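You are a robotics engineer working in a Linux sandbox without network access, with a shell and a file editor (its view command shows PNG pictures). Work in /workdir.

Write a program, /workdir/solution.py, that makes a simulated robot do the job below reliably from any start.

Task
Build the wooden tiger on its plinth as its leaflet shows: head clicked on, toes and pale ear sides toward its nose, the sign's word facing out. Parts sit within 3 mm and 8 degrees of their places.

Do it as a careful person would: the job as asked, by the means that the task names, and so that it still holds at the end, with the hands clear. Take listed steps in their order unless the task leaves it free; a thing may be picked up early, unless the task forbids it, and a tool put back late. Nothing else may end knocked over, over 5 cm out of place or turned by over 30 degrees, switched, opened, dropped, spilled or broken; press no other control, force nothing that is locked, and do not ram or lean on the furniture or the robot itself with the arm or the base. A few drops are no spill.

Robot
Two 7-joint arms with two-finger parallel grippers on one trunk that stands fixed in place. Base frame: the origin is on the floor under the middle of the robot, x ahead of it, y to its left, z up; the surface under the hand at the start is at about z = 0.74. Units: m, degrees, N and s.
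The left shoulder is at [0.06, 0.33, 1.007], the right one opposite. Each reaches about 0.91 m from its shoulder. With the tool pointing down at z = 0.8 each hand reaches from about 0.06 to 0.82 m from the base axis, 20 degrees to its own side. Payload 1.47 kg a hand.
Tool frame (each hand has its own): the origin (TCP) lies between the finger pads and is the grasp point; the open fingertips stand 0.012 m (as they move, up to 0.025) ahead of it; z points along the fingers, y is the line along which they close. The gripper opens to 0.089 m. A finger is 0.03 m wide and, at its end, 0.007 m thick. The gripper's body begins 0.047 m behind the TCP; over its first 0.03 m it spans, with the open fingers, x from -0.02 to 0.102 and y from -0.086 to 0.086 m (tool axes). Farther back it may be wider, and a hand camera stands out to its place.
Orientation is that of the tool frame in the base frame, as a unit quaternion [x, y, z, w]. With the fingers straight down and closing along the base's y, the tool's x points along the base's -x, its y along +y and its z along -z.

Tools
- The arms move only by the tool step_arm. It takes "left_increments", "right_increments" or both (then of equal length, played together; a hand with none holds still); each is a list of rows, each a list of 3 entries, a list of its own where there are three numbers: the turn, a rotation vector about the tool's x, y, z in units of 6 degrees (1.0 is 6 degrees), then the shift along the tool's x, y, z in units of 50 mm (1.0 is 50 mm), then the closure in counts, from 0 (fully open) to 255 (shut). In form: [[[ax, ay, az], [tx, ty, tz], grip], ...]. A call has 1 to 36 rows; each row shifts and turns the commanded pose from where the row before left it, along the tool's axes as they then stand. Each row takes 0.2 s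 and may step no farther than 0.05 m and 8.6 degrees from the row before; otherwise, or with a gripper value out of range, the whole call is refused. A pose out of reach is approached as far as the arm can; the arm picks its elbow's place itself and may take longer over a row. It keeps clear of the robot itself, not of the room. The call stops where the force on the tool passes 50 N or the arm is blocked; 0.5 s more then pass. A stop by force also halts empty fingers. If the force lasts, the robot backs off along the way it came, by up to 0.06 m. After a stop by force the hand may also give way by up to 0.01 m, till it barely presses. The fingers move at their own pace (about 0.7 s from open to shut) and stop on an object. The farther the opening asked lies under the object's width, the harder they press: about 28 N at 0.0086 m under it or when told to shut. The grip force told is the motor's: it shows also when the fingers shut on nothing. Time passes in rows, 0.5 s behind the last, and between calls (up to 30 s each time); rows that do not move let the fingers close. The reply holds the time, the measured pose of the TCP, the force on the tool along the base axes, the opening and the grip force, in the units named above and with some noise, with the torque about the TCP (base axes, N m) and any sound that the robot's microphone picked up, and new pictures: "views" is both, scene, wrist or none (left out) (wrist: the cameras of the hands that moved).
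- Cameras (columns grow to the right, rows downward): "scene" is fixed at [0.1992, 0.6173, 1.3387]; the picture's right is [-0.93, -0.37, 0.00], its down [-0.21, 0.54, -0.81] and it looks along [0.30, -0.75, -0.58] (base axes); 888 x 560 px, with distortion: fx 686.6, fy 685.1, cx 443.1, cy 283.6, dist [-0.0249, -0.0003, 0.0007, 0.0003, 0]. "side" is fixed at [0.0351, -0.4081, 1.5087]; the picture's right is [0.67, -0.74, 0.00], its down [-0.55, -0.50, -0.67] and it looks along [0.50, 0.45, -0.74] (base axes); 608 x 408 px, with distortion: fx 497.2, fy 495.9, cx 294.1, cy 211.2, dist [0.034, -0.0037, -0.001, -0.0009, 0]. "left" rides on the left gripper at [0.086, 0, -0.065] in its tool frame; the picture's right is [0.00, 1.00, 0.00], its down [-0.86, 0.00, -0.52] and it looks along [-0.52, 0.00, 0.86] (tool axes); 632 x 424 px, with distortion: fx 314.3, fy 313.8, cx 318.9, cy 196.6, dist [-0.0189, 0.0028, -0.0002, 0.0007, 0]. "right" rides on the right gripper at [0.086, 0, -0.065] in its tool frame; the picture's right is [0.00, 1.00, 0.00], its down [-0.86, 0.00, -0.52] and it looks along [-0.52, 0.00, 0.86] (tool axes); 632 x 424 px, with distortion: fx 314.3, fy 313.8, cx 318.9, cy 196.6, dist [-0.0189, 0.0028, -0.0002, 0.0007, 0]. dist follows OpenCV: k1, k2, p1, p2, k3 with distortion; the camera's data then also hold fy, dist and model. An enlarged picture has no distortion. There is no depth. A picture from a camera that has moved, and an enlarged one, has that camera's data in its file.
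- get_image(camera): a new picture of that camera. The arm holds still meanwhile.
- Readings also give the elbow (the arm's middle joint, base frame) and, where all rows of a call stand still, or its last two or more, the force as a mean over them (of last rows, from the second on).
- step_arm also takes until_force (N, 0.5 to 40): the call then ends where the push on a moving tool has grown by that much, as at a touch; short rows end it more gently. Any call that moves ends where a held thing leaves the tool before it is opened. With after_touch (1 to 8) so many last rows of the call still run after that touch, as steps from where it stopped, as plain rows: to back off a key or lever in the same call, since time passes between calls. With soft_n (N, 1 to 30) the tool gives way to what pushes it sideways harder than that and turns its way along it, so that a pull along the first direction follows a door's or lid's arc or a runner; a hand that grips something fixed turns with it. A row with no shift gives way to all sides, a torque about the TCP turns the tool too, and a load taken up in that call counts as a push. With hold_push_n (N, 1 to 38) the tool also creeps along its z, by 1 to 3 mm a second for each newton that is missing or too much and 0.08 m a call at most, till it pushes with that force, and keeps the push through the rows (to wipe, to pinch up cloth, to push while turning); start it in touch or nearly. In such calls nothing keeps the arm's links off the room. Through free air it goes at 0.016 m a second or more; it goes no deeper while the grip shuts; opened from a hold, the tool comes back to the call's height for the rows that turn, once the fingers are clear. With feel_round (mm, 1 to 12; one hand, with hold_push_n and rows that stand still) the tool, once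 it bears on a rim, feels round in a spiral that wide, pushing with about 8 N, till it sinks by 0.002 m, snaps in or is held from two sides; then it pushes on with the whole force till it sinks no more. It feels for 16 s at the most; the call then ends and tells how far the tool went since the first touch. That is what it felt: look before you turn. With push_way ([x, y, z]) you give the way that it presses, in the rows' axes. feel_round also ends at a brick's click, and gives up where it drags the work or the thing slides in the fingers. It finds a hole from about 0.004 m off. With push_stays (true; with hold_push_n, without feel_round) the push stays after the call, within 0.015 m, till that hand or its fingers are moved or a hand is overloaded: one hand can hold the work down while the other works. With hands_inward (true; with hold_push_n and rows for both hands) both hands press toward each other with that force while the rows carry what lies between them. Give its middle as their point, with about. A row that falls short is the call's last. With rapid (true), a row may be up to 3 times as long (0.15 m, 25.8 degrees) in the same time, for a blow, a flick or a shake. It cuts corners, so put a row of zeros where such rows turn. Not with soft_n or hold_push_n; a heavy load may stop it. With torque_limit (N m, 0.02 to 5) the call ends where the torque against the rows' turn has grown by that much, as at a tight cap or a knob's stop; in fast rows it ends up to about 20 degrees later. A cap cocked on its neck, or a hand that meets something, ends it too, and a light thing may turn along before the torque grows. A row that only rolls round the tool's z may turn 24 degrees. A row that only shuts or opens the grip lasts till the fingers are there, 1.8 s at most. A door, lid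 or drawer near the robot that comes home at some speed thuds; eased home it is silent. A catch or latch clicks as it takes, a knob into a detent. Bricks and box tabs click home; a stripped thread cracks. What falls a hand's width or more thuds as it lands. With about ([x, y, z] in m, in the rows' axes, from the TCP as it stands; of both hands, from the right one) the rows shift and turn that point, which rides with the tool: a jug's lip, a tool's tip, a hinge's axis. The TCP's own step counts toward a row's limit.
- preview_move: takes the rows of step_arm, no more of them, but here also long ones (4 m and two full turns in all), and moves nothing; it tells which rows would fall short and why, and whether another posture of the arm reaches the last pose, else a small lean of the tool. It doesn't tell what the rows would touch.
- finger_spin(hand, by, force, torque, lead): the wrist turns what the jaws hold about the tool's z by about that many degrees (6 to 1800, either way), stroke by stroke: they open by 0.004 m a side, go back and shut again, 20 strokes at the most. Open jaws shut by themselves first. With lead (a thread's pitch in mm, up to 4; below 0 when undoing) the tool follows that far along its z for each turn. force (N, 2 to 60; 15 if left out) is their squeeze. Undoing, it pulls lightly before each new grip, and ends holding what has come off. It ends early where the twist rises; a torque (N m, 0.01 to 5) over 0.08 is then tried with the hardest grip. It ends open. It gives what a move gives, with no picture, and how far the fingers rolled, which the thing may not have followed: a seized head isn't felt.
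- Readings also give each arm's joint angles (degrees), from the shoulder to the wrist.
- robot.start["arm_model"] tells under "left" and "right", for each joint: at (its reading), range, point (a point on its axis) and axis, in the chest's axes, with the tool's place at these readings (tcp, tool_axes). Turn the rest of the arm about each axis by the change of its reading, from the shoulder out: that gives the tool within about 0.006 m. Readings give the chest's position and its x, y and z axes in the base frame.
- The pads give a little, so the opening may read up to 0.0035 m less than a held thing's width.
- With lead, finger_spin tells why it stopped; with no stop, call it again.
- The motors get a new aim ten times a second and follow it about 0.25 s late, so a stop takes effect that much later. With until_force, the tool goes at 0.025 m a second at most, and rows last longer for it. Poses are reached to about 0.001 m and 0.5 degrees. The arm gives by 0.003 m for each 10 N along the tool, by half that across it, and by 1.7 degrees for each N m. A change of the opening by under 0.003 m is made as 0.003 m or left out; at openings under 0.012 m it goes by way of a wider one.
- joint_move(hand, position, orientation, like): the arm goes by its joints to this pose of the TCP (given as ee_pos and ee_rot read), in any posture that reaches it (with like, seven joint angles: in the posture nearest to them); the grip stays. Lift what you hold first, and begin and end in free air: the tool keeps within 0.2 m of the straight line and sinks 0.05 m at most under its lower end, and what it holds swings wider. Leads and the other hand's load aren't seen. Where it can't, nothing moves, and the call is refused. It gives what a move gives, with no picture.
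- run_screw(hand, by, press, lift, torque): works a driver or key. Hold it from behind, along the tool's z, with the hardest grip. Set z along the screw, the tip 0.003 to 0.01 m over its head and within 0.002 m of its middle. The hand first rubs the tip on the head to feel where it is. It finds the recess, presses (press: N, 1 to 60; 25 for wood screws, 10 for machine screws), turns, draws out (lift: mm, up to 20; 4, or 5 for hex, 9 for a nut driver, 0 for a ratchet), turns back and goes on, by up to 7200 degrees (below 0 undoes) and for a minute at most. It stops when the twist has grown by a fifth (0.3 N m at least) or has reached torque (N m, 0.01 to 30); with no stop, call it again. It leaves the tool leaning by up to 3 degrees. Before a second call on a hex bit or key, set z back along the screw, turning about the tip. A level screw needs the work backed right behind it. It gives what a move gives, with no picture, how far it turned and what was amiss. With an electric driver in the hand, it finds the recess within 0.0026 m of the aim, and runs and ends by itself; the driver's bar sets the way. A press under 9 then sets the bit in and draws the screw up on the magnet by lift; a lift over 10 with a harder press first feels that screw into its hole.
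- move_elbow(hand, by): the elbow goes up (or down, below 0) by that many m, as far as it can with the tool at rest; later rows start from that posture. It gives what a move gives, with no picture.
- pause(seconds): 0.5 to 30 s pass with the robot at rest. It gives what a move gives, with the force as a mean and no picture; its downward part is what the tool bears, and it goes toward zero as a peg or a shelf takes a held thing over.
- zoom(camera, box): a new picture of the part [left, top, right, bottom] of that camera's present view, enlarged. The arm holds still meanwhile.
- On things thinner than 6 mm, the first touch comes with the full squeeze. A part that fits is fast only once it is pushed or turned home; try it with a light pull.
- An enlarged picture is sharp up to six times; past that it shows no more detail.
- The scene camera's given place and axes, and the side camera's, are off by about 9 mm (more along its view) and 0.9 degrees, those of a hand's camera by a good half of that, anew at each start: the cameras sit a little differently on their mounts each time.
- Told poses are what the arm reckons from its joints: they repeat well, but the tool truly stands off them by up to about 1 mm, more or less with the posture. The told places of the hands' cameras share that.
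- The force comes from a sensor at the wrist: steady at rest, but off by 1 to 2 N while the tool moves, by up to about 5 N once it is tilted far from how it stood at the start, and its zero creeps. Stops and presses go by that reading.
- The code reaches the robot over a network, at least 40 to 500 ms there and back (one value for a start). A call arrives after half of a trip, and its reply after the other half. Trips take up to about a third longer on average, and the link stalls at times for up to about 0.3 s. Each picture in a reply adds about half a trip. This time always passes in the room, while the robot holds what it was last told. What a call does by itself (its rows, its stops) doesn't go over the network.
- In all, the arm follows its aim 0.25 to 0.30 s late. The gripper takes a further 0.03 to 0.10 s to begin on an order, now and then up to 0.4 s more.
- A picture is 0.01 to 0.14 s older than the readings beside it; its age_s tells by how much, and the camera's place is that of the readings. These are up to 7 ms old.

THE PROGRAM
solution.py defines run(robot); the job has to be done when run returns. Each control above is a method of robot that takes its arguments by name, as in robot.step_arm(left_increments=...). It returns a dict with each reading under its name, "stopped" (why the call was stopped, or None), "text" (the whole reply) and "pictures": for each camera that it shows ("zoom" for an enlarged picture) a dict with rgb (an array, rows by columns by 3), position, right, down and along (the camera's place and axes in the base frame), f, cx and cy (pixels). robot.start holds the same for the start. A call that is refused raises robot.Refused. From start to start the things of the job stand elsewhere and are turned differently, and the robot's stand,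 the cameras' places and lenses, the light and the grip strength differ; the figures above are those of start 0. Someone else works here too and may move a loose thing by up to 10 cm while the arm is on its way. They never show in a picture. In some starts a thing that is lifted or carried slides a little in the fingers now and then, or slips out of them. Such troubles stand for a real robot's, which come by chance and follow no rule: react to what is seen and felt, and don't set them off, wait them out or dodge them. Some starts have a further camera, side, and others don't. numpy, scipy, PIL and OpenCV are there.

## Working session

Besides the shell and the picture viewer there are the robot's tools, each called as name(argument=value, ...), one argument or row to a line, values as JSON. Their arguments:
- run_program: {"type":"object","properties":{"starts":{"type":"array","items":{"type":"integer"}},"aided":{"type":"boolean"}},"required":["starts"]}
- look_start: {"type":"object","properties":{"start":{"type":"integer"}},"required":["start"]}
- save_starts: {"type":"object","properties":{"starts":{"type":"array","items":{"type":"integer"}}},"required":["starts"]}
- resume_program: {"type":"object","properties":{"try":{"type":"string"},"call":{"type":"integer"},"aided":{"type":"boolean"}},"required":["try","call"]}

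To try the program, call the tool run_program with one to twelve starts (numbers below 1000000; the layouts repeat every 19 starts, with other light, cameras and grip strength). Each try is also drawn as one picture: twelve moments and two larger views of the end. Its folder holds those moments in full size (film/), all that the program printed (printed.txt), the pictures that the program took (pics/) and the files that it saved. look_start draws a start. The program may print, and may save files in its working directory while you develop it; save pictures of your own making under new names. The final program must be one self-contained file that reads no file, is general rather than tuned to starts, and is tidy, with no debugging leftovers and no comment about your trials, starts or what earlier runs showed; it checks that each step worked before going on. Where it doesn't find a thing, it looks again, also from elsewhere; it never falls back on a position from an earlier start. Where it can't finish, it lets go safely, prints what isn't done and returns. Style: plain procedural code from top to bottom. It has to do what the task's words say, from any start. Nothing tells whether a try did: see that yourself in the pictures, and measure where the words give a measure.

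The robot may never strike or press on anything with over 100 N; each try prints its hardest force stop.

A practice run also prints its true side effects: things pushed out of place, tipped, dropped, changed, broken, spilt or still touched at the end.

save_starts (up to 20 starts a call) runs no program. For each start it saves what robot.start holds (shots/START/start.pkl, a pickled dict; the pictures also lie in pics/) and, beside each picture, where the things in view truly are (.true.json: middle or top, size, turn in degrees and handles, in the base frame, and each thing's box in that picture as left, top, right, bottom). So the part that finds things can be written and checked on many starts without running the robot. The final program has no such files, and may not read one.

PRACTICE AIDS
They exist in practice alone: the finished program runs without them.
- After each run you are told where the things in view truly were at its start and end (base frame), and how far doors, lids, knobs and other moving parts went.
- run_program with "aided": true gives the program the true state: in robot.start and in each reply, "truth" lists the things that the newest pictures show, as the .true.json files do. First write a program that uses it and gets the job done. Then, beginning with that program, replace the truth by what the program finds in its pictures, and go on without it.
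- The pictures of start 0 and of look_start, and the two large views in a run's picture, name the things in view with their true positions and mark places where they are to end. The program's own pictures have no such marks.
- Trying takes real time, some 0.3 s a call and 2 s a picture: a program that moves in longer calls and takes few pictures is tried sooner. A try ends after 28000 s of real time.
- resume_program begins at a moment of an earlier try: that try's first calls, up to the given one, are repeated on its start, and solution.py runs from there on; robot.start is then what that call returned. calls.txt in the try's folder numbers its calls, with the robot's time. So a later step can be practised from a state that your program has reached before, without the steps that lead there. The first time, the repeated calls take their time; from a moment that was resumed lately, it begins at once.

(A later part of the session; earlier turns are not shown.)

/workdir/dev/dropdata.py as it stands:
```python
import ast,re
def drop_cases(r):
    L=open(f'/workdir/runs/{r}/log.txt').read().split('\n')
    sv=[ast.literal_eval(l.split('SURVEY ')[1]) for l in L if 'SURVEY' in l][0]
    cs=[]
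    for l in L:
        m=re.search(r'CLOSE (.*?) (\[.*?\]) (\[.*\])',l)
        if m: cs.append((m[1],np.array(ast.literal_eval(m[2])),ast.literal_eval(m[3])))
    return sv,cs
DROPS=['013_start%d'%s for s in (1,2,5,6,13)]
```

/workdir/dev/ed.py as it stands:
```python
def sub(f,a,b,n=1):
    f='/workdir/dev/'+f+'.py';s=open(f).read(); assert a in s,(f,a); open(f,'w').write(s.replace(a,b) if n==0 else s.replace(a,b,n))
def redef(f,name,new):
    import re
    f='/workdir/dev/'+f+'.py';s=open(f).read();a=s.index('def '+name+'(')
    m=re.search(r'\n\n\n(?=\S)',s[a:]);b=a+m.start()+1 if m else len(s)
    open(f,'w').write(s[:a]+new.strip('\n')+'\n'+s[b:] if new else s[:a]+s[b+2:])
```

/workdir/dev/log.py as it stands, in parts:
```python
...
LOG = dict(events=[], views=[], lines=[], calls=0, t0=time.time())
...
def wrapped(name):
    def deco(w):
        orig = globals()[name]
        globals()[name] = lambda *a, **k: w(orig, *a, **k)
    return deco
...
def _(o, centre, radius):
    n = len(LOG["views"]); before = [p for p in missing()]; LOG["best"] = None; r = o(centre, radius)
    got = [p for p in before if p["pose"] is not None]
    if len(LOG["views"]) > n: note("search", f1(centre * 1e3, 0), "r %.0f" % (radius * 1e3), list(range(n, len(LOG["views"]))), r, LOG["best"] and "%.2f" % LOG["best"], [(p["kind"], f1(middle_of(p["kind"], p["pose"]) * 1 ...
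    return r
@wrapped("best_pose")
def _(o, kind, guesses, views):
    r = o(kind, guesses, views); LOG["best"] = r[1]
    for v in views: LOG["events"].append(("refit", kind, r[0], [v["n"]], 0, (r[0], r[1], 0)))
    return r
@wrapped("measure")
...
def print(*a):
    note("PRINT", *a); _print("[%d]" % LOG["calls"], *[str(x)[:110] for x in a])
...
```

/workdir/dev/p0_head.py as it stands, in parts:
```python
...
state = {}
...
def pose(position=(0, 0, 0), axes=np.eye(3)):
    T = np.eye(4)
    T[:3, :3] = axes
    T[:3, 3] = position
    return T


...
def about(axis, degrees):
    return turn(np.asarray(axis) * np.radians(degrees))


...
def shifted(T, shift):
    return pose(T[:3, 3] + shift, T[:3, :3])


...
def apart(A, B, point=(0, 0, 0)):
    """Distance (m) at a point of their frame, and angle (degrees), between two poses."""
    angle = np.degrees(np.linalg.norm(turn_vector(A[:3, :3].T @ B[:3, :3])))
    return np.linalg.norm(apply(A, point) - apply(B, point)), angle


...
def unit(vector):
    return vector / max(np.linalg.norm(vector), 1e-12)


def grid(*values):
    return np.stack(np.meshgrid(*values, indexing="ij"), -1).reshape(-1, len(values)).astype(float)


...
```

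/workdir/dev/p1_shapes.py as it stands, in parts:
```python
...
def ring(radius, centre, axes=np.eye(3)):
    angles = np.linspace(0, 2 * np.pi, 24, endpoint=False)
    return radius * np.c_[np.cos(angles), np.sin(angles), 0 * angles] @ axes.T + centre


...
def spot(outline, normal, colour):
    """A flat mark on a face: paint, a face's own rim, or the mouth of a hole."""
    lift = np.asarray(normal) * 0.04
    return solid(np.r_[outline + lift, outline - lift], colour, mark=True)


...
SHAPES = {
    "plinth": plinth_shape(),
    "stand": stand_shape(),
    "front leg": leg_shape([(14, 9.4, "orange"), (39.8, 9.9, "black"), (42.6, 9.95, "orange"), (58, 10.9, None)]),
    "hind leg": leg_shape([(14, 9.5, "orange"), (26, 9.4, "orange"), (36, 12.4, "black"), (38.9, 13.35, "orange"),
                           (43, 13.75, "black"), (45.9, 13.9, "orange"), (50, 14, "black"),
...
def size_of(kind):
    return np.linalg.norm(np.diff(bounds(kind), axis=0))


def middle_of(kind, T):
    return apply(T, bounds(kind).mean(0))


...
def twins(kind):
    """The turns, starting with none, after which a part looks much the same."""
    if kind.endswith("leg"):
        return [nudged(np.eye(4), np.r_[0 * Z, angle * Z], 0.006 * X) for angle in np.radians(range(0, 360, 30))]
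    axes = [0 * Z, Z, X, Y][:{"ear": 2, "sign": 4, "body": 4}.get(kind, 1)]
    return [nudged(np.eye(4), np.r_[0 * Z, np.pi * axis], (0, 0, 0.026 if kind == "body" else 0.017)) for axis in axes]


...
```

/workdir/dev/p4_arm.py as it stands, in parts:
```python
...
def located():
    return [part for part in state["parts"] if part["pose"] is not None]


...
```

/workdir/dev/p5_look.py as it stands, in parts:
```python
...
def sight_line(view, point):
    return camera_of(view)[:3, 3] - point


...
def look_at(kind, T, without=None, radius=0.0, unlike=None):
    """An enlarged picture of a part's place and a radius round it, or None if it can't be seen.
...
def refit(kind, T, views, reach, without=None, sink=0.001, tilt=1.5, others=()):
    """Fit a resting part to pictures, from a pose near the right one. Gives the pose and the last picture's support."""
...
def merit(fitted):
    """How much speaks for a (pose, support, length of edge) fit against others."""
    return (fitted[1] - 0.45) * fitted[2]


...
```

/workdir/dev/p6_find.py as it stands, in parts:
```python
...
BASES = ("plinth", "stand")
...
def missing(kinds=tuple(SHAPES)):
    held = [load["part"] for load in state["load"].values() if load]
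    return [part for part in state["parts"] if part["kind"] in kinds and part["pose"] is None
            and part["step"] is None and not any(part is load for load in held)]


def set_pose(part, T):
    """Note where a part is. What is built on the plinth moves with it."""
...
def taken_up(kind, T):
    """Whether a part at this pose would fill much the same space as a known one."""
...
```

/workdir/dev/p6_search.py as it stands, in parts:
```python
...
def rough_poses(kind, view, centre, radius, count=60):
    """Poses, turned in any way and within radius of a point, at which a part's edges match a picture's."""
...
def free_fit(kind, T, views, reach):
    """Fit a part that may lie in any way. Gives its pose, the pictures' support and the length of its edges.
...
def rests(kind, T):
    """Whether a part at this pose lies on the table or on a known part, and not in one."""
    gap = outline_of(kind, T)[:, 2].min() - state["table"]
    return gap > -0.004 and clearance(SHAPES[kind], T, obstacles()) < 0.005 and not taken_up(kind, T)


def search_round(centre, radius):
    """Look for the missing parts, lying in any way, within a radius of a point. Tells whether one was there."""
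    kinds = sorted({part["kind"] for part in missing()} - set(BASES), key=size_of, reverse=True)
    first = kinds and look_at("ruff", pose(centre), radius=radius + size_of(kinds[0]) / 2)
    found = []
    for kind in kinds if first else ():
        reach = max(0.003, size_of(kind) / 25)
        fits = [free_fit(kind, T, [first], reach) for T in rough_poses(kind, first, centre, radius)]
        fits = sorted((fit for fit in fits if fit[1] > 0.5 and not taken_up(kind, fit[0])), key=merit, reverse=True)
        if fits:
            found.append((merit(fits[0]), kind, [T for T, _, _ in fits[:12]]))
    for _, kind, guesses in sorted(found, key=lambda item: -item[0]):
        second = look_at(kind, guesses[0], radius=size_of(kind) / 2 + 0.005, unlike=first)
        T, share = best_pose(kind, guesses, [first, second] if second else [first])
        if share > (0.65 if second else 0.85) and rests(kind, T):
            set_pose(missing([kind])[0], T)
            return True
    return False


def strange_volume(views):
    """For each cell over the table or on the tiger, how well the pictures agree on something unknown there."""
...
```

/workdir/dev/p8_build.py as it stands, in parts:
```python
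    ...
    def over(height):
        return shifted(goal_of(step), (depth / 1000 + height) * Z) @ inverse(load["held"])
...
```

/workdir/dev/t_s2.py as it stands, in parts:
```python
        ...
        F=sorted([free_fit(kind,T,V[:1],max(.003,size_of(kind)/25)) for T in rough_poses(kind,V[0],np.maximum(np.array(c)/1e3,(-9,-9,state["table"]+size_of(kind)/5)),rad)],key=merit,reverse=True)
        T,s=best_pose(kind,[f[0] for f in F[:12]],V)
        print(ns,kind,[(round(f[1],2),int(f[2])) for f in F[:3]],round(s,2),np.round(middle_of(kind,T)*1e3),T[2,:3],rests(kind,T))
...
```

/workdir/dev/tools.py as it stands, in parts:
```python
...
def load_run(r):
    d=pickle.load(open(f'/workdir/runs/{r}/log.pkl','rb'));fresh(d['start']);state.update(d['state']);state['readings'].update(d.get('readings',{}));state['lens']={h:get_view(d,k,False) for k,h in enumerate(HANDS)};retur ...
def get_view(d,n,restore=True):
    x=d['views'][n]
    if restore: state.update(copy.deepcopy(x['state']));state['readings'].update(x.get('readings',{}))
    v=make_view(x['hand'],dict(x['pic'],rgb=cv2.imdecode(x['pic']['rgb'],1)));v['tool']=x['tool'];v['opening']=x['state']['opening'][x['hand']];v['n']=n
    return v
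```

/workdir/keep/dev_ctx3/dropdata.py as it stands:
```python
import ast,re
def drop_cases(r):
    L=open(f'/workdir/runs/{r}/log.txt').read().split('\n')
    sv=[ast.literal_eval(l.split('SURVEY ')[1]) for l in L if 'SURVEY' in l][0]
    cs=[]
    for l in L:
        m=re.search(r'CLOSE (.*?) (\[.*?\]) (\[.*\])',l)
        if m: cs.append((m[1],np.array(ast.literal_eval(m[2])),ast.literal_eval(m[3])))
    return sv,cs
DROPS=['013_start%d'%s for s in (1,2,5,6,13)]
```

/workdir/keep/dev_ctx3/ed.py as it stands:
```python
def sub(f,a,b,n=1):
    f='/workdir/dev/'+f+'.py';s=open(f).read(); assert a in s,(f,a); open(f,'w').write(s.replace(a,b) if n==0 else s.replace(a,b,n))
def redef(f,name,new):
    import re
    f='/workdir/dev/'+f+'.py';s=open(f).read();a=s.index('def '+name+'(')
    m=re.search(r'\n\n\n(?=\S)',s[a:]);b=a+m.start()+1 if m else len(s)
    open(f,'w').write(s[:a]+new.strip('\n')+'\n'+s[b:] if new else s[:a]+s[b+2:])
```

View /workdir/pics/a.png

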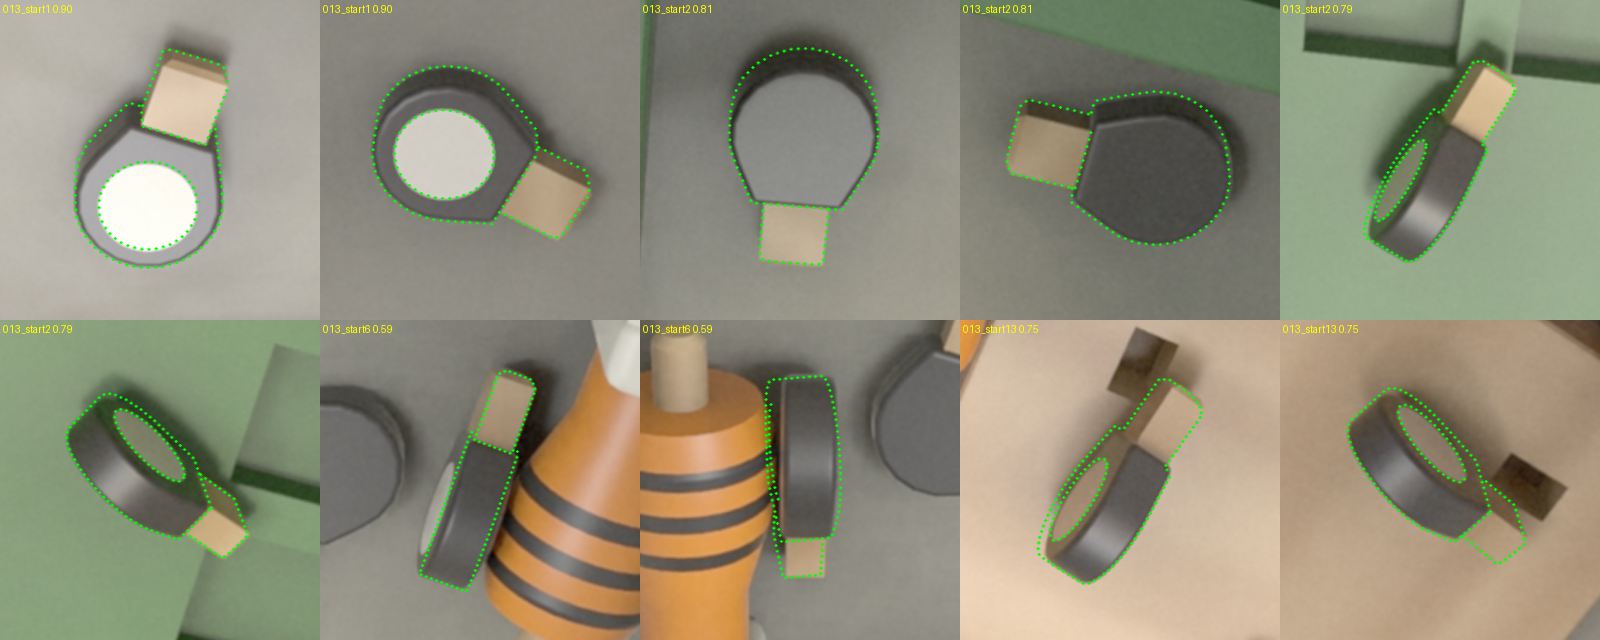

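```bash
cd /workdir/dev && PYTHONPATH=. python - <<'EOF'
from ed import *
redef('p6_search','search_round','''
def search_round(centre, radius):
    """Look for the missing parts, lying in any way, within a radius of a point. Tells whether one was there."""
    kinds = sorted({part["kind"] for part in missing()} - set(BASES), key=size_of, reverse=True)
    first = kinds and look_at("ruff", pose(centre), radius=radius + size_of(kinds[0]) / 2)
    found = []
    for kind in kinds if first else ():
        middle = np.r_[centre[:2], max(centre[2], state["table"] + size_of(kind) / 5)]
        guesses = [T for T in rough_poses(kind, first, middle, radius) if not taken_up(kind, T)]
        fits = [free_fit(kind, T, [first], max(0.003, size_of(kind) / 25)) for T in guesses]
        fits = best_fits(kind, sorted(fits, key=merit, reverse=True)[:12], [first])
        if fits and fits[0][1] > 0.55:
            found.append((kind, fits))
    for kind, fits in sorted(found, key=lambda item: -merit(item[1][0])):
        second = look_at(kind, fits[0][0], radius=size_of(kind) / 2 + 0.005, unlike=first)
        T, share, _ = (best_fits(kind, fits, [first, second]) if second else fits)[0]
        if share > (0.62 if second else 0.85) and rests(kind, T):
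            set_pose(missing([kind])[0], T)
            return True
    return False
''')
redef('p6_search','best_pose','''
def best_fits(kind, fits, views):
    """Improve on some fits by trying them nearer, farther and turned over. Gives the best few, the best first."""
    guesses = [shifted(T, unit(sight_line(views[0], middle_of(kind, T))) * depth)
               for T, _, _ in fits for depth in (-0.008, 0, 0.008)]
    for reach, kept, turns in ((0.004, 3, twins(kind)), (0.003, 8, [np.eye(4)]), (0.0015, 0, [])):
        fits = sorted((free_fit(kind, T, views, reach) for T in guesses), key=merit, reverse=True)
        guesses = [T @ twin for T, _, _ in fits[:kept] for twin in turns]
    return fits
''')
sub('log','@wrapped("best_pose")','@wrapped("best_fits")')
sub('log','''    r = o(kind, guesses, views); LOG["best"] = r[1]
    for v in views: LOG["events"].append(("refit", kind, r[0], [v["n"]], 0, (r[0], r[1], 0)))
    return r''','''    R = o(kind, guesses, views)
    for r in R[:1]:
        LOG["best"].append("%s %.2f" % (kind, r[1]))
        for v in views: LOG["events"].append(("refit", kind, r[0], [v["n"]], 0, (r[0], r[1] + .0001 * len(views), 0)))
    return R''')
sub('log','LOG["best"] = None; r','LOG["best"] = []; r')
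sub('log','LOG["best"] and "%.2f" % LOG["best"]','LOG["best"]')
EOF
cat > t_search.py <<'EOF'
exec(open('/workdir/dev/env.py').read());exec(open('/workdir/dev/dropdata.py').read())
if sys.argv[1]=='rim':
    rim=np.r_[ring(10.9,[0,0,22.6],about(Y,90)),grid([0],(-6.7,6.7),[11.4])]
    SHAPES['ear']=SHAPES['ear'][:2]+[spot(rim+(x,0,0),X,'black') for x in (-3.85,3.85)]+SHAPES['ear'][2:]
rng=np.random.default_rng(0);o=[]
for r in DROPS:
    d=load_run(r);sv,cs=drop_cases(r)
    for kind,c,ns in cs:
        if len(ns)<2 or kind!='ear': continue
        V=[get_view(d,n) for n in ns];t0=time.time()
        F=sorted([free_fit(kind,T,V[:1],max(.003,size_of(kind)/25)) for T in rough_poses(kind,V[0],c+rng.uniform(-.006,.006,3),.015)],key=merit,reverse=True)
        F=best_fits(kind,F[:12],V[:1]);s1=F[0][1];T,s,_=best_fits(kind,F,V)[0]
        o.append('%.2f/%.2f e%.0f %s'%(s1,s,np.linalg.norm(middle_of(kind,T)-c)*1e3,np.round(T[2,:3],2)))
print('; '.join(o))
o=[]
for r in ('015_start5','012_start1','012_start10'):
    d=load_run(r);seen=set()
    for e in d['events']:
        if e[1]=='ear' and e[3][-1] not in seen and e[5][1]>.7 and len(e[3])==1:
            seen.add(e[3][-1]);v=get_view(d,e[3][-1]);wo=[p for p in located() if p['kind']=='ear' and apart(p['pose'],e[5][0])[0]<.01]
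            o.append('%.2f'%refit('ear',e[5][0],[v],.002,wo[0] if wo else None)[1])
print(' '.join(o),np.mean(np.array(o,float)))
EOF
export OMP_NUM_THREADS=1 OPENBLAS_NUM_THREADS=1; (python t_search.py plain > /tmp/a.txt 2>&1 & python t_search.py rim > /tmp/b.txt 2>&1; wait); cat /tmp/a.txt /tmp/b.txt
```

```text
0.90/0.90 e2 [-1.   -0.04  0.01]; 0.87/0.70 e11 [-0.01  0.37 -0.93]; 0.88/0.80 e2 [ 1.   -0.   -0.01]; 0.76/0.79 e2 [0.   0.96 0.26]; 0.98/0.97 e2 [-1.    0.03 -0.01]; 0.77/0.72 e1 [-0.74 -0.36 -0.56]; 0.79/0.60 e2 [0.11 0.96 0.28]; 0.72/0.72 e1 [ 1.   -0.06 -0.02]; 0.82/0.75 e2 [-0.03  0.97  0.23]; 0.85/0.74 e1 [-0.91 -0.26 -0.33]
0.84 0.97 1.00 0.99 0.98 0.79 0.96 0.92 0.78 0.82 0.93 0.82 0.99 1.00 0.79 0.85 0.90 1.00 0.87 1.00 0.85 0.99 0.92 0.91 0.91 0.97 0.97 0.98 0.91 0.90 1.00 1.00 1.00 0.99 1.00 0.99 1.00 1.00 0.99 0.99 0.99 0.99 0.9392857142857144
0.94/0.90 e2 [-1.   -0.02 -0.01]; 0.87/0.72 e11 [-0.01  0.37 -0.93]; 0.89/0.86 e1 [ 1.   -0.    0.02]; 0.76/0.74 e2 [-0.01  0.97  0.26]; 0.98/0.97 e2 [-1.    0.02 -0.  ]; 0.69/0.50 e4 [-0.99  0.1  -0.11]; 0.74/0.69 e2 [0.13 0.95 0.29]; 0.79/0.82 e1 [ 1.    0.04 -0.  ]; 0.78/0.76 e2 [-0.03  0.97  0.23]; 0.84/0.75 e1 [-0.91 -0.2  -0.37]
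0.87 0.91 0.83 0.84 0.98 0.65 0.92 0.82 0.86 0.87 0.89 0.71 0.99 1.00 0.67 0.77 0.90 0.84 0.80 0.81 0.83 0.83 0.76 0.78 0.92 0.97 0.97 0.99 0.84 0.81 0.73 0.77 0.95 0.94 0.76 0.76 0.77 0.76 0.99 0.99 0.99 0.99 0.8578571428571429
```

```bash
cd /workdir/dev && PYTHONPATH=. python - <<'EOF'
from ed import *
redef('p6_search','search_round','''
def search_round(centre, radius):
    """Look for the missing parts, lying in any way, within a radius of a point. Tells whether one was there."""
    kinds = sorted({part["kind"] for part in missing()} - set(BASES), key=size_of, reverse=True)
    first = kinds and look_at("ruff", pose(centre), radius=radius + size_of(kinds[0]) / 2)
    found = []
    for kind in kinds if first else ():
        guesses = guess_poses(kind, first, np.r_[centre[:2], max(centre[2], state["table"] + size_of(kind) / 5)], radius)
        if guesses and (fitted := best_free_fit(kind, guesses, [first]))[1] > 0.55:
            found.append((kind, fitted, guesses))
    for kind, (T, share, _), guesses in sorted(found, key=lambda item: -merit(item[1])):
        second = look_at(kind, T, radius=size_of(kind) / 2 + 0.01, unlike=first)
        if second:
            guesses += [T] + guess_poses(kind, second, middle_of(kind, T), 0.015)
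            T, share, _ = best_free_fit(kind, guesses, [first, second])
        if share > (0.62 if second else 0.85) and rests(kind, T):
            set_pose(missing([kind])[0], T)
            return True
    return False
''')
redef('p6_search','best_fits','''
def guess_poses(kind, view, centre, radius):
    """The poses near a point that suit one picture best, each also nearer to the camera and farther from it."""
    reach = max(0.003, size_of(kind) / 25)
    fits = [free_fit(kind, T, [view], reach) for T in rough_poses(kind, view, centre, radius) if not taken_up(kind, T)]
    return [shifted(T, unit(sight_line(view, middle_of(kind, T))) * depth)
            for T, _, _ in sorted(fits, key=merit, reverse=True)[:10] for depth in (-0.008, 0, 0.008)]


def best_free_fit(kind, guesses, views):
    """The best fit that comes of some guessed poses, or of their twins."""
    for reach, kept, turns in ((0.004, 3, twins(kind)), (0.003, 4, [np.eye(4)]), (0.0015, 0, [])):
        fits = sorted((free_fit(kind, T, views, reach) for T in guesses), key=merit, reverse=True)
        guesses = [T @ twin for T, _, _ in fits[:kept] for twin in turns]
    return fits[0]
''')
sub('log','@wrapped("best_fits")','@wrapped("best_free_fit")')
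sub('log','for r in R[:1]:','for r in [R]:')
EOF
cat > t_search.py <<'EOF'
exec(open('/workdir/dev/env.py').read());exec(open('/workdir/dev/dropdata.py').read())
rng=np.random.default_rng(0)
for r in [DROPS[int(a)] for a in sys.argv[1:]]:
    d=load_run(r);sv,cs=drop_cases(r);o=[]
    for kind,c,ns in cs:
        if len(ns)<2 or kind not in ('ear','sign','front leg'): continue
        V=[get_view(d,n) for n in ns];t0=time.time()
        G=guess_poses(kind,V[0],c+rng.uniform(-.006,.006,3),.02);T,s1,_=best_free_fit(kind,G,V[:1])
        T,s,_=best_free_fit(kind,G+[T]+guess_poses(kind,V[1],middle_of(kind,T),.015),V)
        o.append('%s %.2f/%.2f e%.0f %s %ds'%(kind,s1,s,np.linalg.norm(middle_of(kind,T)-c)*1e3,np.round(T[2,:3],2),time.time()-t0))
    print('; '.join(o))
EOF
export OMP_NUM_THREADS=1 OPENBLAS_NUM_THREADS=1; (python t_search.py 0 1 2 > /tmp/a.txt 2>&1 & python t_search.py 3 4 > /tmp/b.txt 2>&1; wait); cat /tmp/a.txt /tmp/b.txt
```

```text
front leg 0.93/0.94 e1 [ 0.02  1.   -0.03] 22s; ear 0.91/0.90 e2 [-1.   -0.04  0.01] 7s; ear 0.97/0.92 e1 [ 0.02 -0.    1.  ] 8s; sign 0.87/0.84 e2 [ 0.    1.   -0.08] 15s
front leg 0.86/0.91 e0 [-0.01 -1.   -0.03] 17s; ear 0.88/0.81 e2 [ 1.   -0.   -0.01] 8s; ear 0.76/0.79 e2 [0.   0.96 0.27] 6s; sign 0.88/0.79 e1 [0.01 1.   0.05] 14s
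front leg 0.89/0.89 e1 [ 0.01  1.   -0.03] 20s; ear 0.98/0.97 e2 [-1.    0.03 -0.01] 7s; ear 0.77/0.72 e1 [-0.74 -0.36 -0.56] 8s; sign 0.97/0.95 e1 [-0.01 -1.   -0.  ] 13s
front leg 0.91/0.92 e2 [-1.   -0.01 -0.03] 21s; ear 0.78/0.67 e27 [ 1.    0.03 -0.02] 7s; ear 0.71/0.73 e1 [ 1.   -0.06 -0.02] 7s; sign 0.75/0.85 e1 [ 0.   -1.    0.04] 13s
front leg 0.93/0.94 e1 [-1.    0.01 -0.04] 18s; ear 0.81/0.75 e2 [-0.03  0.97  0.23] 6s; ear 0.80/0.74 e1 [-0.91 -0.26 -0.33] 6s; sign 0.88/0.81 e2 [-0.01  1.   -0.01] 13s
```

```bash
cd /workdir; ls; cat mk.sh; wc -l dev/p*.py; ls runs | tail -20
```

```text
dev
keep
mk.sh
ortho.py
pics
runs
sheet.py
shots
show.py
solution.py
start0
truth.py
#!/bin/bash
cd /workdir; cat dev/p[0-9]_*.py > solution.py; for f in "$@"; do cat dev/$f.py >> solution.py; done; python -c "import ast;ast.parse(open('solution.py').read())"; wc -l solution.py
   93 dev/p0_head.py
  208 dev/p1_shapes.py
   41 dev/p2_hand.py
  175 dev/p3_fit.py
  252 dev/p4_arm.py
  214 dev/p5_look.py
  265 dev/p6_find.py
  180 dev/p6_search.py
  221 dev/p7_plan.py
  433 dev/p8_build.py
 2082 total
011_start6
012_start0
012_start1
012_start10
012_start2
012_start3
012_start6
013_start1
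013_start13
013_start2
013_start5
013_start6
014_start0
014_start11
014_start12
014_start4
014_start5
014_start8
015_start0
015_start5
```

```bash
cd /workdir; cat dev/p0_head.py dev/p1_shapes.py dev/p2_hand.py
```

```text
"""Build the wooden tiger on its plinth, in the order of its leaflet."""
import functools
import itertools

import cv2
import numpy as np
from scipy import ndimage
from scipy.spatial import ConvexHull, cKDTree
from scipy.spatial.transform import Rotation

HANDS = ("left", "right")
X, Y, Z = np.eye(3)
state = {}


class Mishap(Exception):
    """Something went otherwise than planned, and the robot has to take stock."""


# ---------------------------------------------------------------- poses

def pose(position=(0, 0, 0), axes=np.eye(3)):
    T = np.eye(4)
    T[:3, :3] = axes
    T[:3, 3] = position
    return T


def turn(vector):
    """Rotation matrix of a rotation vector in radians."""
    return cv2.Rodrigues(np.asarray(vector, float))[0]


def about(axis, degrees):
    return turn(np.asarray(axis) * np.radians(degrees))


def turn_vector(axes):
    return Rotation.from_matrix(axes).as_rotvec()


def inverse(T):
    return pose(-T[:3, :3].T @ T[:3, 3], T[:3, :3].T)


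def apply(T, points):
    return np.asarray(points) @ T[:3, :3].T + T[:3, 3]


def shifted(T, shift):
    return pose(T[:3, 3] + shift, T[:3, :3])


def raised(T, height):
    return shifted(T, max(0, height - T[2, 3]) * Z)


def nudged(T, twist, centre):
    """T, turned by twist[3:] about centre and shifted by twist[:3]."""
    R = turn(twist[3:])
    return pose(centre + twist[:3] - R @ centre, R) @ T


def apart(A, B, point=(0, 0, 0)):
    """Distance (m) at a point of their frame, and angle (degrees), between two poses."""
    angle = np.degrees(np.linalg.norm(turn_vector(A[:3, :3].T @ B[:3, :3])))
    return np.linalg.norm(apply(A, point) - apply(B, point)), angle


def heading(vector):
    return np.degrees(np.arctan2(vector[1], vector[0]))


def lean(vector):
    """Degrees between a unit vector and straight up."""
    return np.degrees(np.arccos(np.clip(vector[2], -1, 1)))


def wrap(degrees):
    return (degrees + 180) % 360 - 180


def unit(vector):
    return vector / max(np.linalg.norm(vector), 1e-12)


def grid(*values):
    return np.stack(np.meshgrid(*values, indexing="ij"), -1).reshape(-1, len(values)).astype(float)


def downward(yaw, pitch=0):
    """Tool axes with the camera's side at this heading and the fingers tipped toward it."""
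    return about(Z, yaw) @ about(X, 180) @ about(Y, pitch)


# ---------------------------------------------------------------- shapes
# A part is a list of coloured convex solids, given in mm. Its origin lies under
# its middle, z points up and the finished tiger looks along -x.

def solid(points, colour, mark=False):
    """A convex solid. The rim of a mark shows even against the same colour."""
    points = np.asarray(points, float) / 1000
    planes = np.unique(ConvexHull(points).equations.round(7), axis=0)
    return {"points": points, "planes": planes, "colour": colour, "mark": mark}


def box(xs, ys, zs, radius=0.0):
    """Corner points of a box, whose edges may be rounded."""
    if not radius:
        return grid(xs, ys, zs)
    octant = np.array([unit(v) for v in grid(range(5), range(5), range(5)) if v.sum() == 4])
    core = grid(*[(low + radius, high - radius) for low, high in (xs, ys, zs)])
    signs = grid(*[(-1, 1)] * 3)
    return (core[:, None] + radius * signs[:, None] * octant).reshape(-1, 3)


def ring(radius, centre, axes=np.eye(3)):
    angles = np.linspace(0, 2 * np.pi, 24, endpoint=False)
    return radius * np.c_[np.cos(angles), np.sin(angles), 0 * angles] @ axes.T + centre


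def turned(profile, x=0.0):
    """Stacked cones from rows of (height, radius, colour up to the next row)."""
    return [solid(np.r_[ring(r0, [x, 0, z0]), ring(r1, [x, 0, z1])], colour)
            for (z0, r0, colour), (z1, r1, _) in zip(profile, profile[1:])]


def spot(outline, normal, colour):
    """A flat mark on a face: paint, a face's own rim, or the mouth of a hole."""
    lift = np.asarray(normal) * 0.04
    return solid(np.r_[outline + lift, outline - lift], colour, mark=True)


def patch(x, y, z, length, width, colour):
    return spot(grid((x - length / 2, x + length / 2), (y - width / 2, y + width / 2), [z]), Z, colour)


def tenon(length, width, height, colour):
    """A square peg with a chamfered lower end."""
    x, y = length / 2, width / 2
    points = np.r_[grid((-x, x), (-y, y), (1, height)), grid((1 - x, x - 1), (1 - y, y - 1), [0])]
    return solid(points, colour)


def dowel(x, radius, foot, top):
    return turned([(foot, radius, "wood"), (top - 1.5, radius, "wood"), (top, radius - 1.5, None)], x)


def plinth_shape():
    top = grid((-99.5, 99.5), (-57, 57), [21])
    solids = [solid(np.r_[box((-100, 100), (-57.5, 57.5), (0, 20.5)), top], "green"),
              patch(0, 0, 20.98, 199.5, 114.5, "green"), patch(0, -40.5, 21, 71.2, 6.8, "pocket")]
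    return solids + [patch(x, y, 21, 37.1, 25.1, "pocket") for x in (-56.2, 40) for y in (-2.1, 32)]


def stand_shape():
    solids = [solid(box((-80, 80), (-47.5, 47.5), (0, 16)), "wood"), patch(0, 0, 15.98, 159, 94, "wood")]
    holes = [(0, -28, 71, 7), (-55, 25.3, 7, 11), (-5, 25.3, 7, 11), (45, 25.3, 8.6, 8.6)]
    return solids + [patch(x, y, 16, length, width, "hole") for x, y, length, width in holes]


def leg_shape(profile):
    paw = [tenon(36, 24, 3.9, "white"), solid(box((-18, 18), (-12, 12), (2.5, 14), 3), "white")]
    toes = [solid(box((-18.1, -10), (y - 0.5, y + 0.5), (6, 14.1)), "black") for y in (-4, 4)]
    top = spot(ring(profile[-1][1], [6, 0, 58]), Z, "orange")
    return paw + toes + turned(profile, 6) + dowel(6, 4, 58, 69) + [top]


def body_shape():
    solids = [solid(box((-70, 70), (-28, 28), (0, 52), 8.8), "orange"), patch(54.3, 0, 52.02, 8.8, 8.6, "hole")]
    solids += [spot(ring(4.5, centre), Z, "hole") for centre in grid((-48, 48), (-17, 17), [0])]
    for x, low in zip(range(-28, 57, 14), itertools.cycle((18, 26))):
        solids.append(patch(x, 0, 52, 5.45, 38, "black"))
        solids += [spot(np.r_[grid((x - 2.1, x + 2.1), [y], [43]), grid((x - 0.6, x + 0.6), [y], [low])], Y, "black")
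                   for y in (-28, 28)]
    return solids + dowel(-48, 5, 52, 79)


def ruff_shape():
    solids = turned([(0, 19.9, "white"), (4, 24.4, "white"), (10.8, 24.4, "white"), (14.8, 19.9, None)])
    crown = solid(np.r_[ring(24.45, [0, 0, 10.8]), ring(19.95, [0, 0, 14.82])], "white", mark=True)
    return solids + [crown, spot(ring(6.5, [0, 0, 14.84]), Z, "bore")]


def head_shape():
    solids = [solid(box((-25, 25), (-28, 28), (0, 46), 7.7), "orange"),
              solid(box((-38.9, -18), (-15, 15), (4.1, 21.8), 5.7), "white"),
              solid(box((-40, -35), (-5.3, 5.3), (16.7, 22.8), 1.5), "black"),
              spot(ring(5.6, [0, 0, 0]), Z, "hole")]
    for side in (-1, 1):
        solids += [patch(4, 15.5 * side, 46, 6.85, 10.85, "hole"),
                   spot(ring(6, [-25, 11.8 * side, 28.6], about(Y, 90)), X, "white"),
                   spot(ring(3.3, [-25.05, 11.8 * side, 28.6], about(Y, 90)), X, "black")]
    return solids


def ear_shape():
    disc = [ring(11.3, [x, 0, 22.6], about(Y, 90)) for x in (-3.87, 3.87)] + [grid((-3.87, 3.87), (-7, 7), [11])]
    pale = spot(ring(7.55, [-3.87, 0, 23.1], about(Y, 90)), X, "white")
    return [tenon(6, 10, 11, "wood"), solid(np.concatenate(disc), "black"), pale]


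def tail_shape():
    root = turned([(12, 7.95, "orange"), (15.2, 7.95, "orange"), (18.4, 6, "orange"), (22, 6, "black"),
                   (25, 6, "orange"), (30, 6, "black"), (33, 6, None)])
    path = [(0, 33, 0), (0, 33.9, 9), (4.06, 46.1, 30), (13.35, 56.5, 38), (20, 67.2, 18), (20, 76, 0)]
    rings = [ring(6, [x, 0, z], about(Y, slant)) for x, z, slant in path]
    bend = [solid(np.r_[a, b], "orange") for a, b in zip(rings, rings[1:])]
    tip = turned([(76, 6, "black"), (82.6, 6, "black"), (86.6, 3.75, None)], 20)
    return [tenon(8, 8, 12, "wood")] + root + bend + tip


def sign_shape():
    word = spot(grid((-31.1, 31.1), [-3], (14.3, 32.2)), Y, "white")
    faces = [spot(grid((-34.8, 34.8), [y], (1, 33.8)), Y, "wood") for y in (-2.98, 2.98)]
    return [tenon(70, 6, 34, "wood"), patch(0, 0, 34, 69.5, 5.5, "wood"), word] + faces


SHAPES = {
    "plinth": plinth_shape(),
    "stand": stand_shape(),
    "front leg": leg_shape([(14, 9.4, "orange"), (39.8, 9.9, "black"), (42.6, 9.95, "orange"), (58, 10.9, None)]),
    "hind leg": leg_shape([(14, 9.5, "orange"), (26, 9.4, "orange"), (36, 12.4, "black"), (38.9, 13.35, "orange"),
                           (43, 13.75, "black"), (45.9, 13.9, "orange"), (50, 14, "black"),
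                           (52.9, 13.85, "orange"), (58, 12.07, None)]),
    "body": body_shape(),
    "ruff": ruff_shape(),
    "head": head_shape(),
    "ear": ear_shape(),
    "tail": tail_shape(),
    "sign": sign_shape(),
}
# The leaflet's steps: the part, what it goes onto, its place there (mm) and how far it sinks in (mm).
STEPS = [
    ("front leg", "plinth", (-56.2, 32, 14), 7),
    ("front leg", "plinth", (-56.2, -2.1, 14), 7),
    ("hind leg", "plinth", (40, 32, 14), 7),
    ("hind leg", "plinth", (40, -2.1, 14), 7),
    ("body", "plinth", (-2.1, 15, 72), 11),
    ("ruff", "body", (-48, 0, 52), 27),
    ("head", "body", (-48, 0, 66.8), 12.2),
    ("ear", "head", (4, 15.5, 36), 10),
    ("ear", "head", (4, -15.5, 36), 10),
    ("tail", "body", (54.3, 0, 40), 12),
    ("sign", "plinth", (0, -40.5, 14), 7),
]
LEGS, BODY, RUFF, HEAD = range(4), 4, 5, 6


def corners(solids):
    return np.concatenate([body["points"] for body in solids])


@functools.cache
def bounds(kind):
    points = corners(SHAPES[kind])
    return np.array([points.min(0), points.max(0)])


def size_of(kind):
    return np.linalg.norm(np.diff(bounds(kind), axis=0))


def middle_of(kind, T):
    return apply(T, bounds(kind).mean(0))


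@functools.cache
def twins(kind):
    """The turns, starting with none, after which a part looks much the same."""
    if kind.endswith("leg"):
        return [nudged(np.eye(4), np.r_[0 * Z, angle * Z], 0.006 * X) for angle in np.radians(range(0, 360, 30))]
    axes = [0 * Z, Z, X, Y][:{"ear": 2, "sign": 4, "body": 4}.get(kind, 1)]
    return [nudged(np.eye(4), np.r_[0 * Z, np.pi * axis], (0, 0, 0.026 if kind == "body" else 0.017)) for axis in axes]


def distance_to(solids, points):
    """Distance of points from a shape, negative inside, and a little short near its corners."""
    return np.min([(points @ body["planes"][:, :3].T + body["planes"][:, 3]).max(1) for body in solids], 0)


def lattice(solids, step, margin=0.0):
    """Evenly spaced points that fill the box round a shape."""
    points = corners(solids)
    low, high = points.min(0) - margin, points.max(0) + margin
    return grid(*[np.linspace(a, b, int(np.ceil((b - a) / step)) + 1) for a, b in zip(low, high)])


def skin(solids, step=0.003):
    """Points that cover a shape's surface, in random order."""
    found = []
    for body in solids:
        if not body["mark"]:
            points = lattice([body], step)
            heights = points @ body["planes"][:, :3].T + body["planes"][:, 3]
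            height, normal = heights.max(1), body["planes"][heights.argmax(1), :3]
            found.append((points - height[:, None] * normal)[np.abs(height) < step / 2])
    return np.random.default_rng(0).permutation(np.concatenate(found))


SKINS = {kind: skin(solids) for kind, solids in SHAPES.items()}


def fingertip(gap):
    """How far the fingertips stand ahead of the TCP at this opening."""
    return np.sqrt(0.055 ** 2 - (gap / 2 - 0.0089) ** 2) - 0.030


def pad_shape(gap):
    """The two fingers' plates and their rubber faces, in the tool frame."""
    solids = []
    for width, inner, outer, short in ((15.5, 2, 7, 0), (15, 0, 2, 0.8)):
        tip, angles = fingertip(gap) * 1000 - short, np.radians([0, 30, 60, 90])
        rim = np.r_[[[width, tip - 40]], np.c_[width - 3 + 3 * np.cos(angles), tip - 3 + 3 * np.sin(angles)]]
        points = np.array([(x * side, gap * 500 + y, z) for x, z in rim for side in (-1, 1) for y in (inner, outer)])
        solids += [solid(points * (1, side, 1), "black") for side in (-1, 1)]
    return solids


@functools.lru_cache(64)
def finger_shape(gap):
    """Both fingers with their links, in the tool frame."""
    tip, half = fingertip(gap) * 1000, gap * 500
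    swing = np.arcsin((half - 8.9) / 55)
    elbow_y, elbow_z = 35 + 52 * np.sin(swing + 0.5), -82 + 52 * np.cos(swing + 0.5)
    pad = np.r_[grid((-15.5, 15.5), (half, half + 7), (tip - 42, tip - 2)), grid((-13.5, 13.5), (half, half + 7), [tip])]
    back = grid((-8.5, 8.5), (half + 7, half + 13.5), (tip - 42, tip - 8))
    link = np.r_[grid((-14, 14), (half + 2, half + 18), (tip - 52, tip - 41)),
                 grid((-8, 8), [elbow_y + 3], (elbow_z - 6, elbow_z + 9)), grid((-14, 14), (12, 45), [-75])]
    return [solid(points * (1, side, 1), "black") for points in (pad, back, link) for side in (-1, 1)]


# The gripper's body and flange, the box on its back, and the camera on its stalk.
PALM = [solid(points, "black") for points in (
    np.r_[box((-22, 22), (-49, 49), [-46]), box((-29, 29), (-51, 51), [-70]), ring(39, [0, 0, -145])],
    np.r_[ring(39, [0, 0, -145]), ring(40, [0, 0, -200])],
    box((-56, -25), (-16, 16), (-114, -78)),
    box((-11, 11), (-11, 11), (-23, 1)) @ about(Y, -31).T + (86, 0, -65),
    box((-5, 5), (-5, 5), (-80, 0)) @ about(Y, 58).T + (90, 0, -80),
)]
CAMERA = pose((0.086, 0, -0.065), about(Y, -31.1) @ about(Z, 90))
OPEN = 0.0889
```

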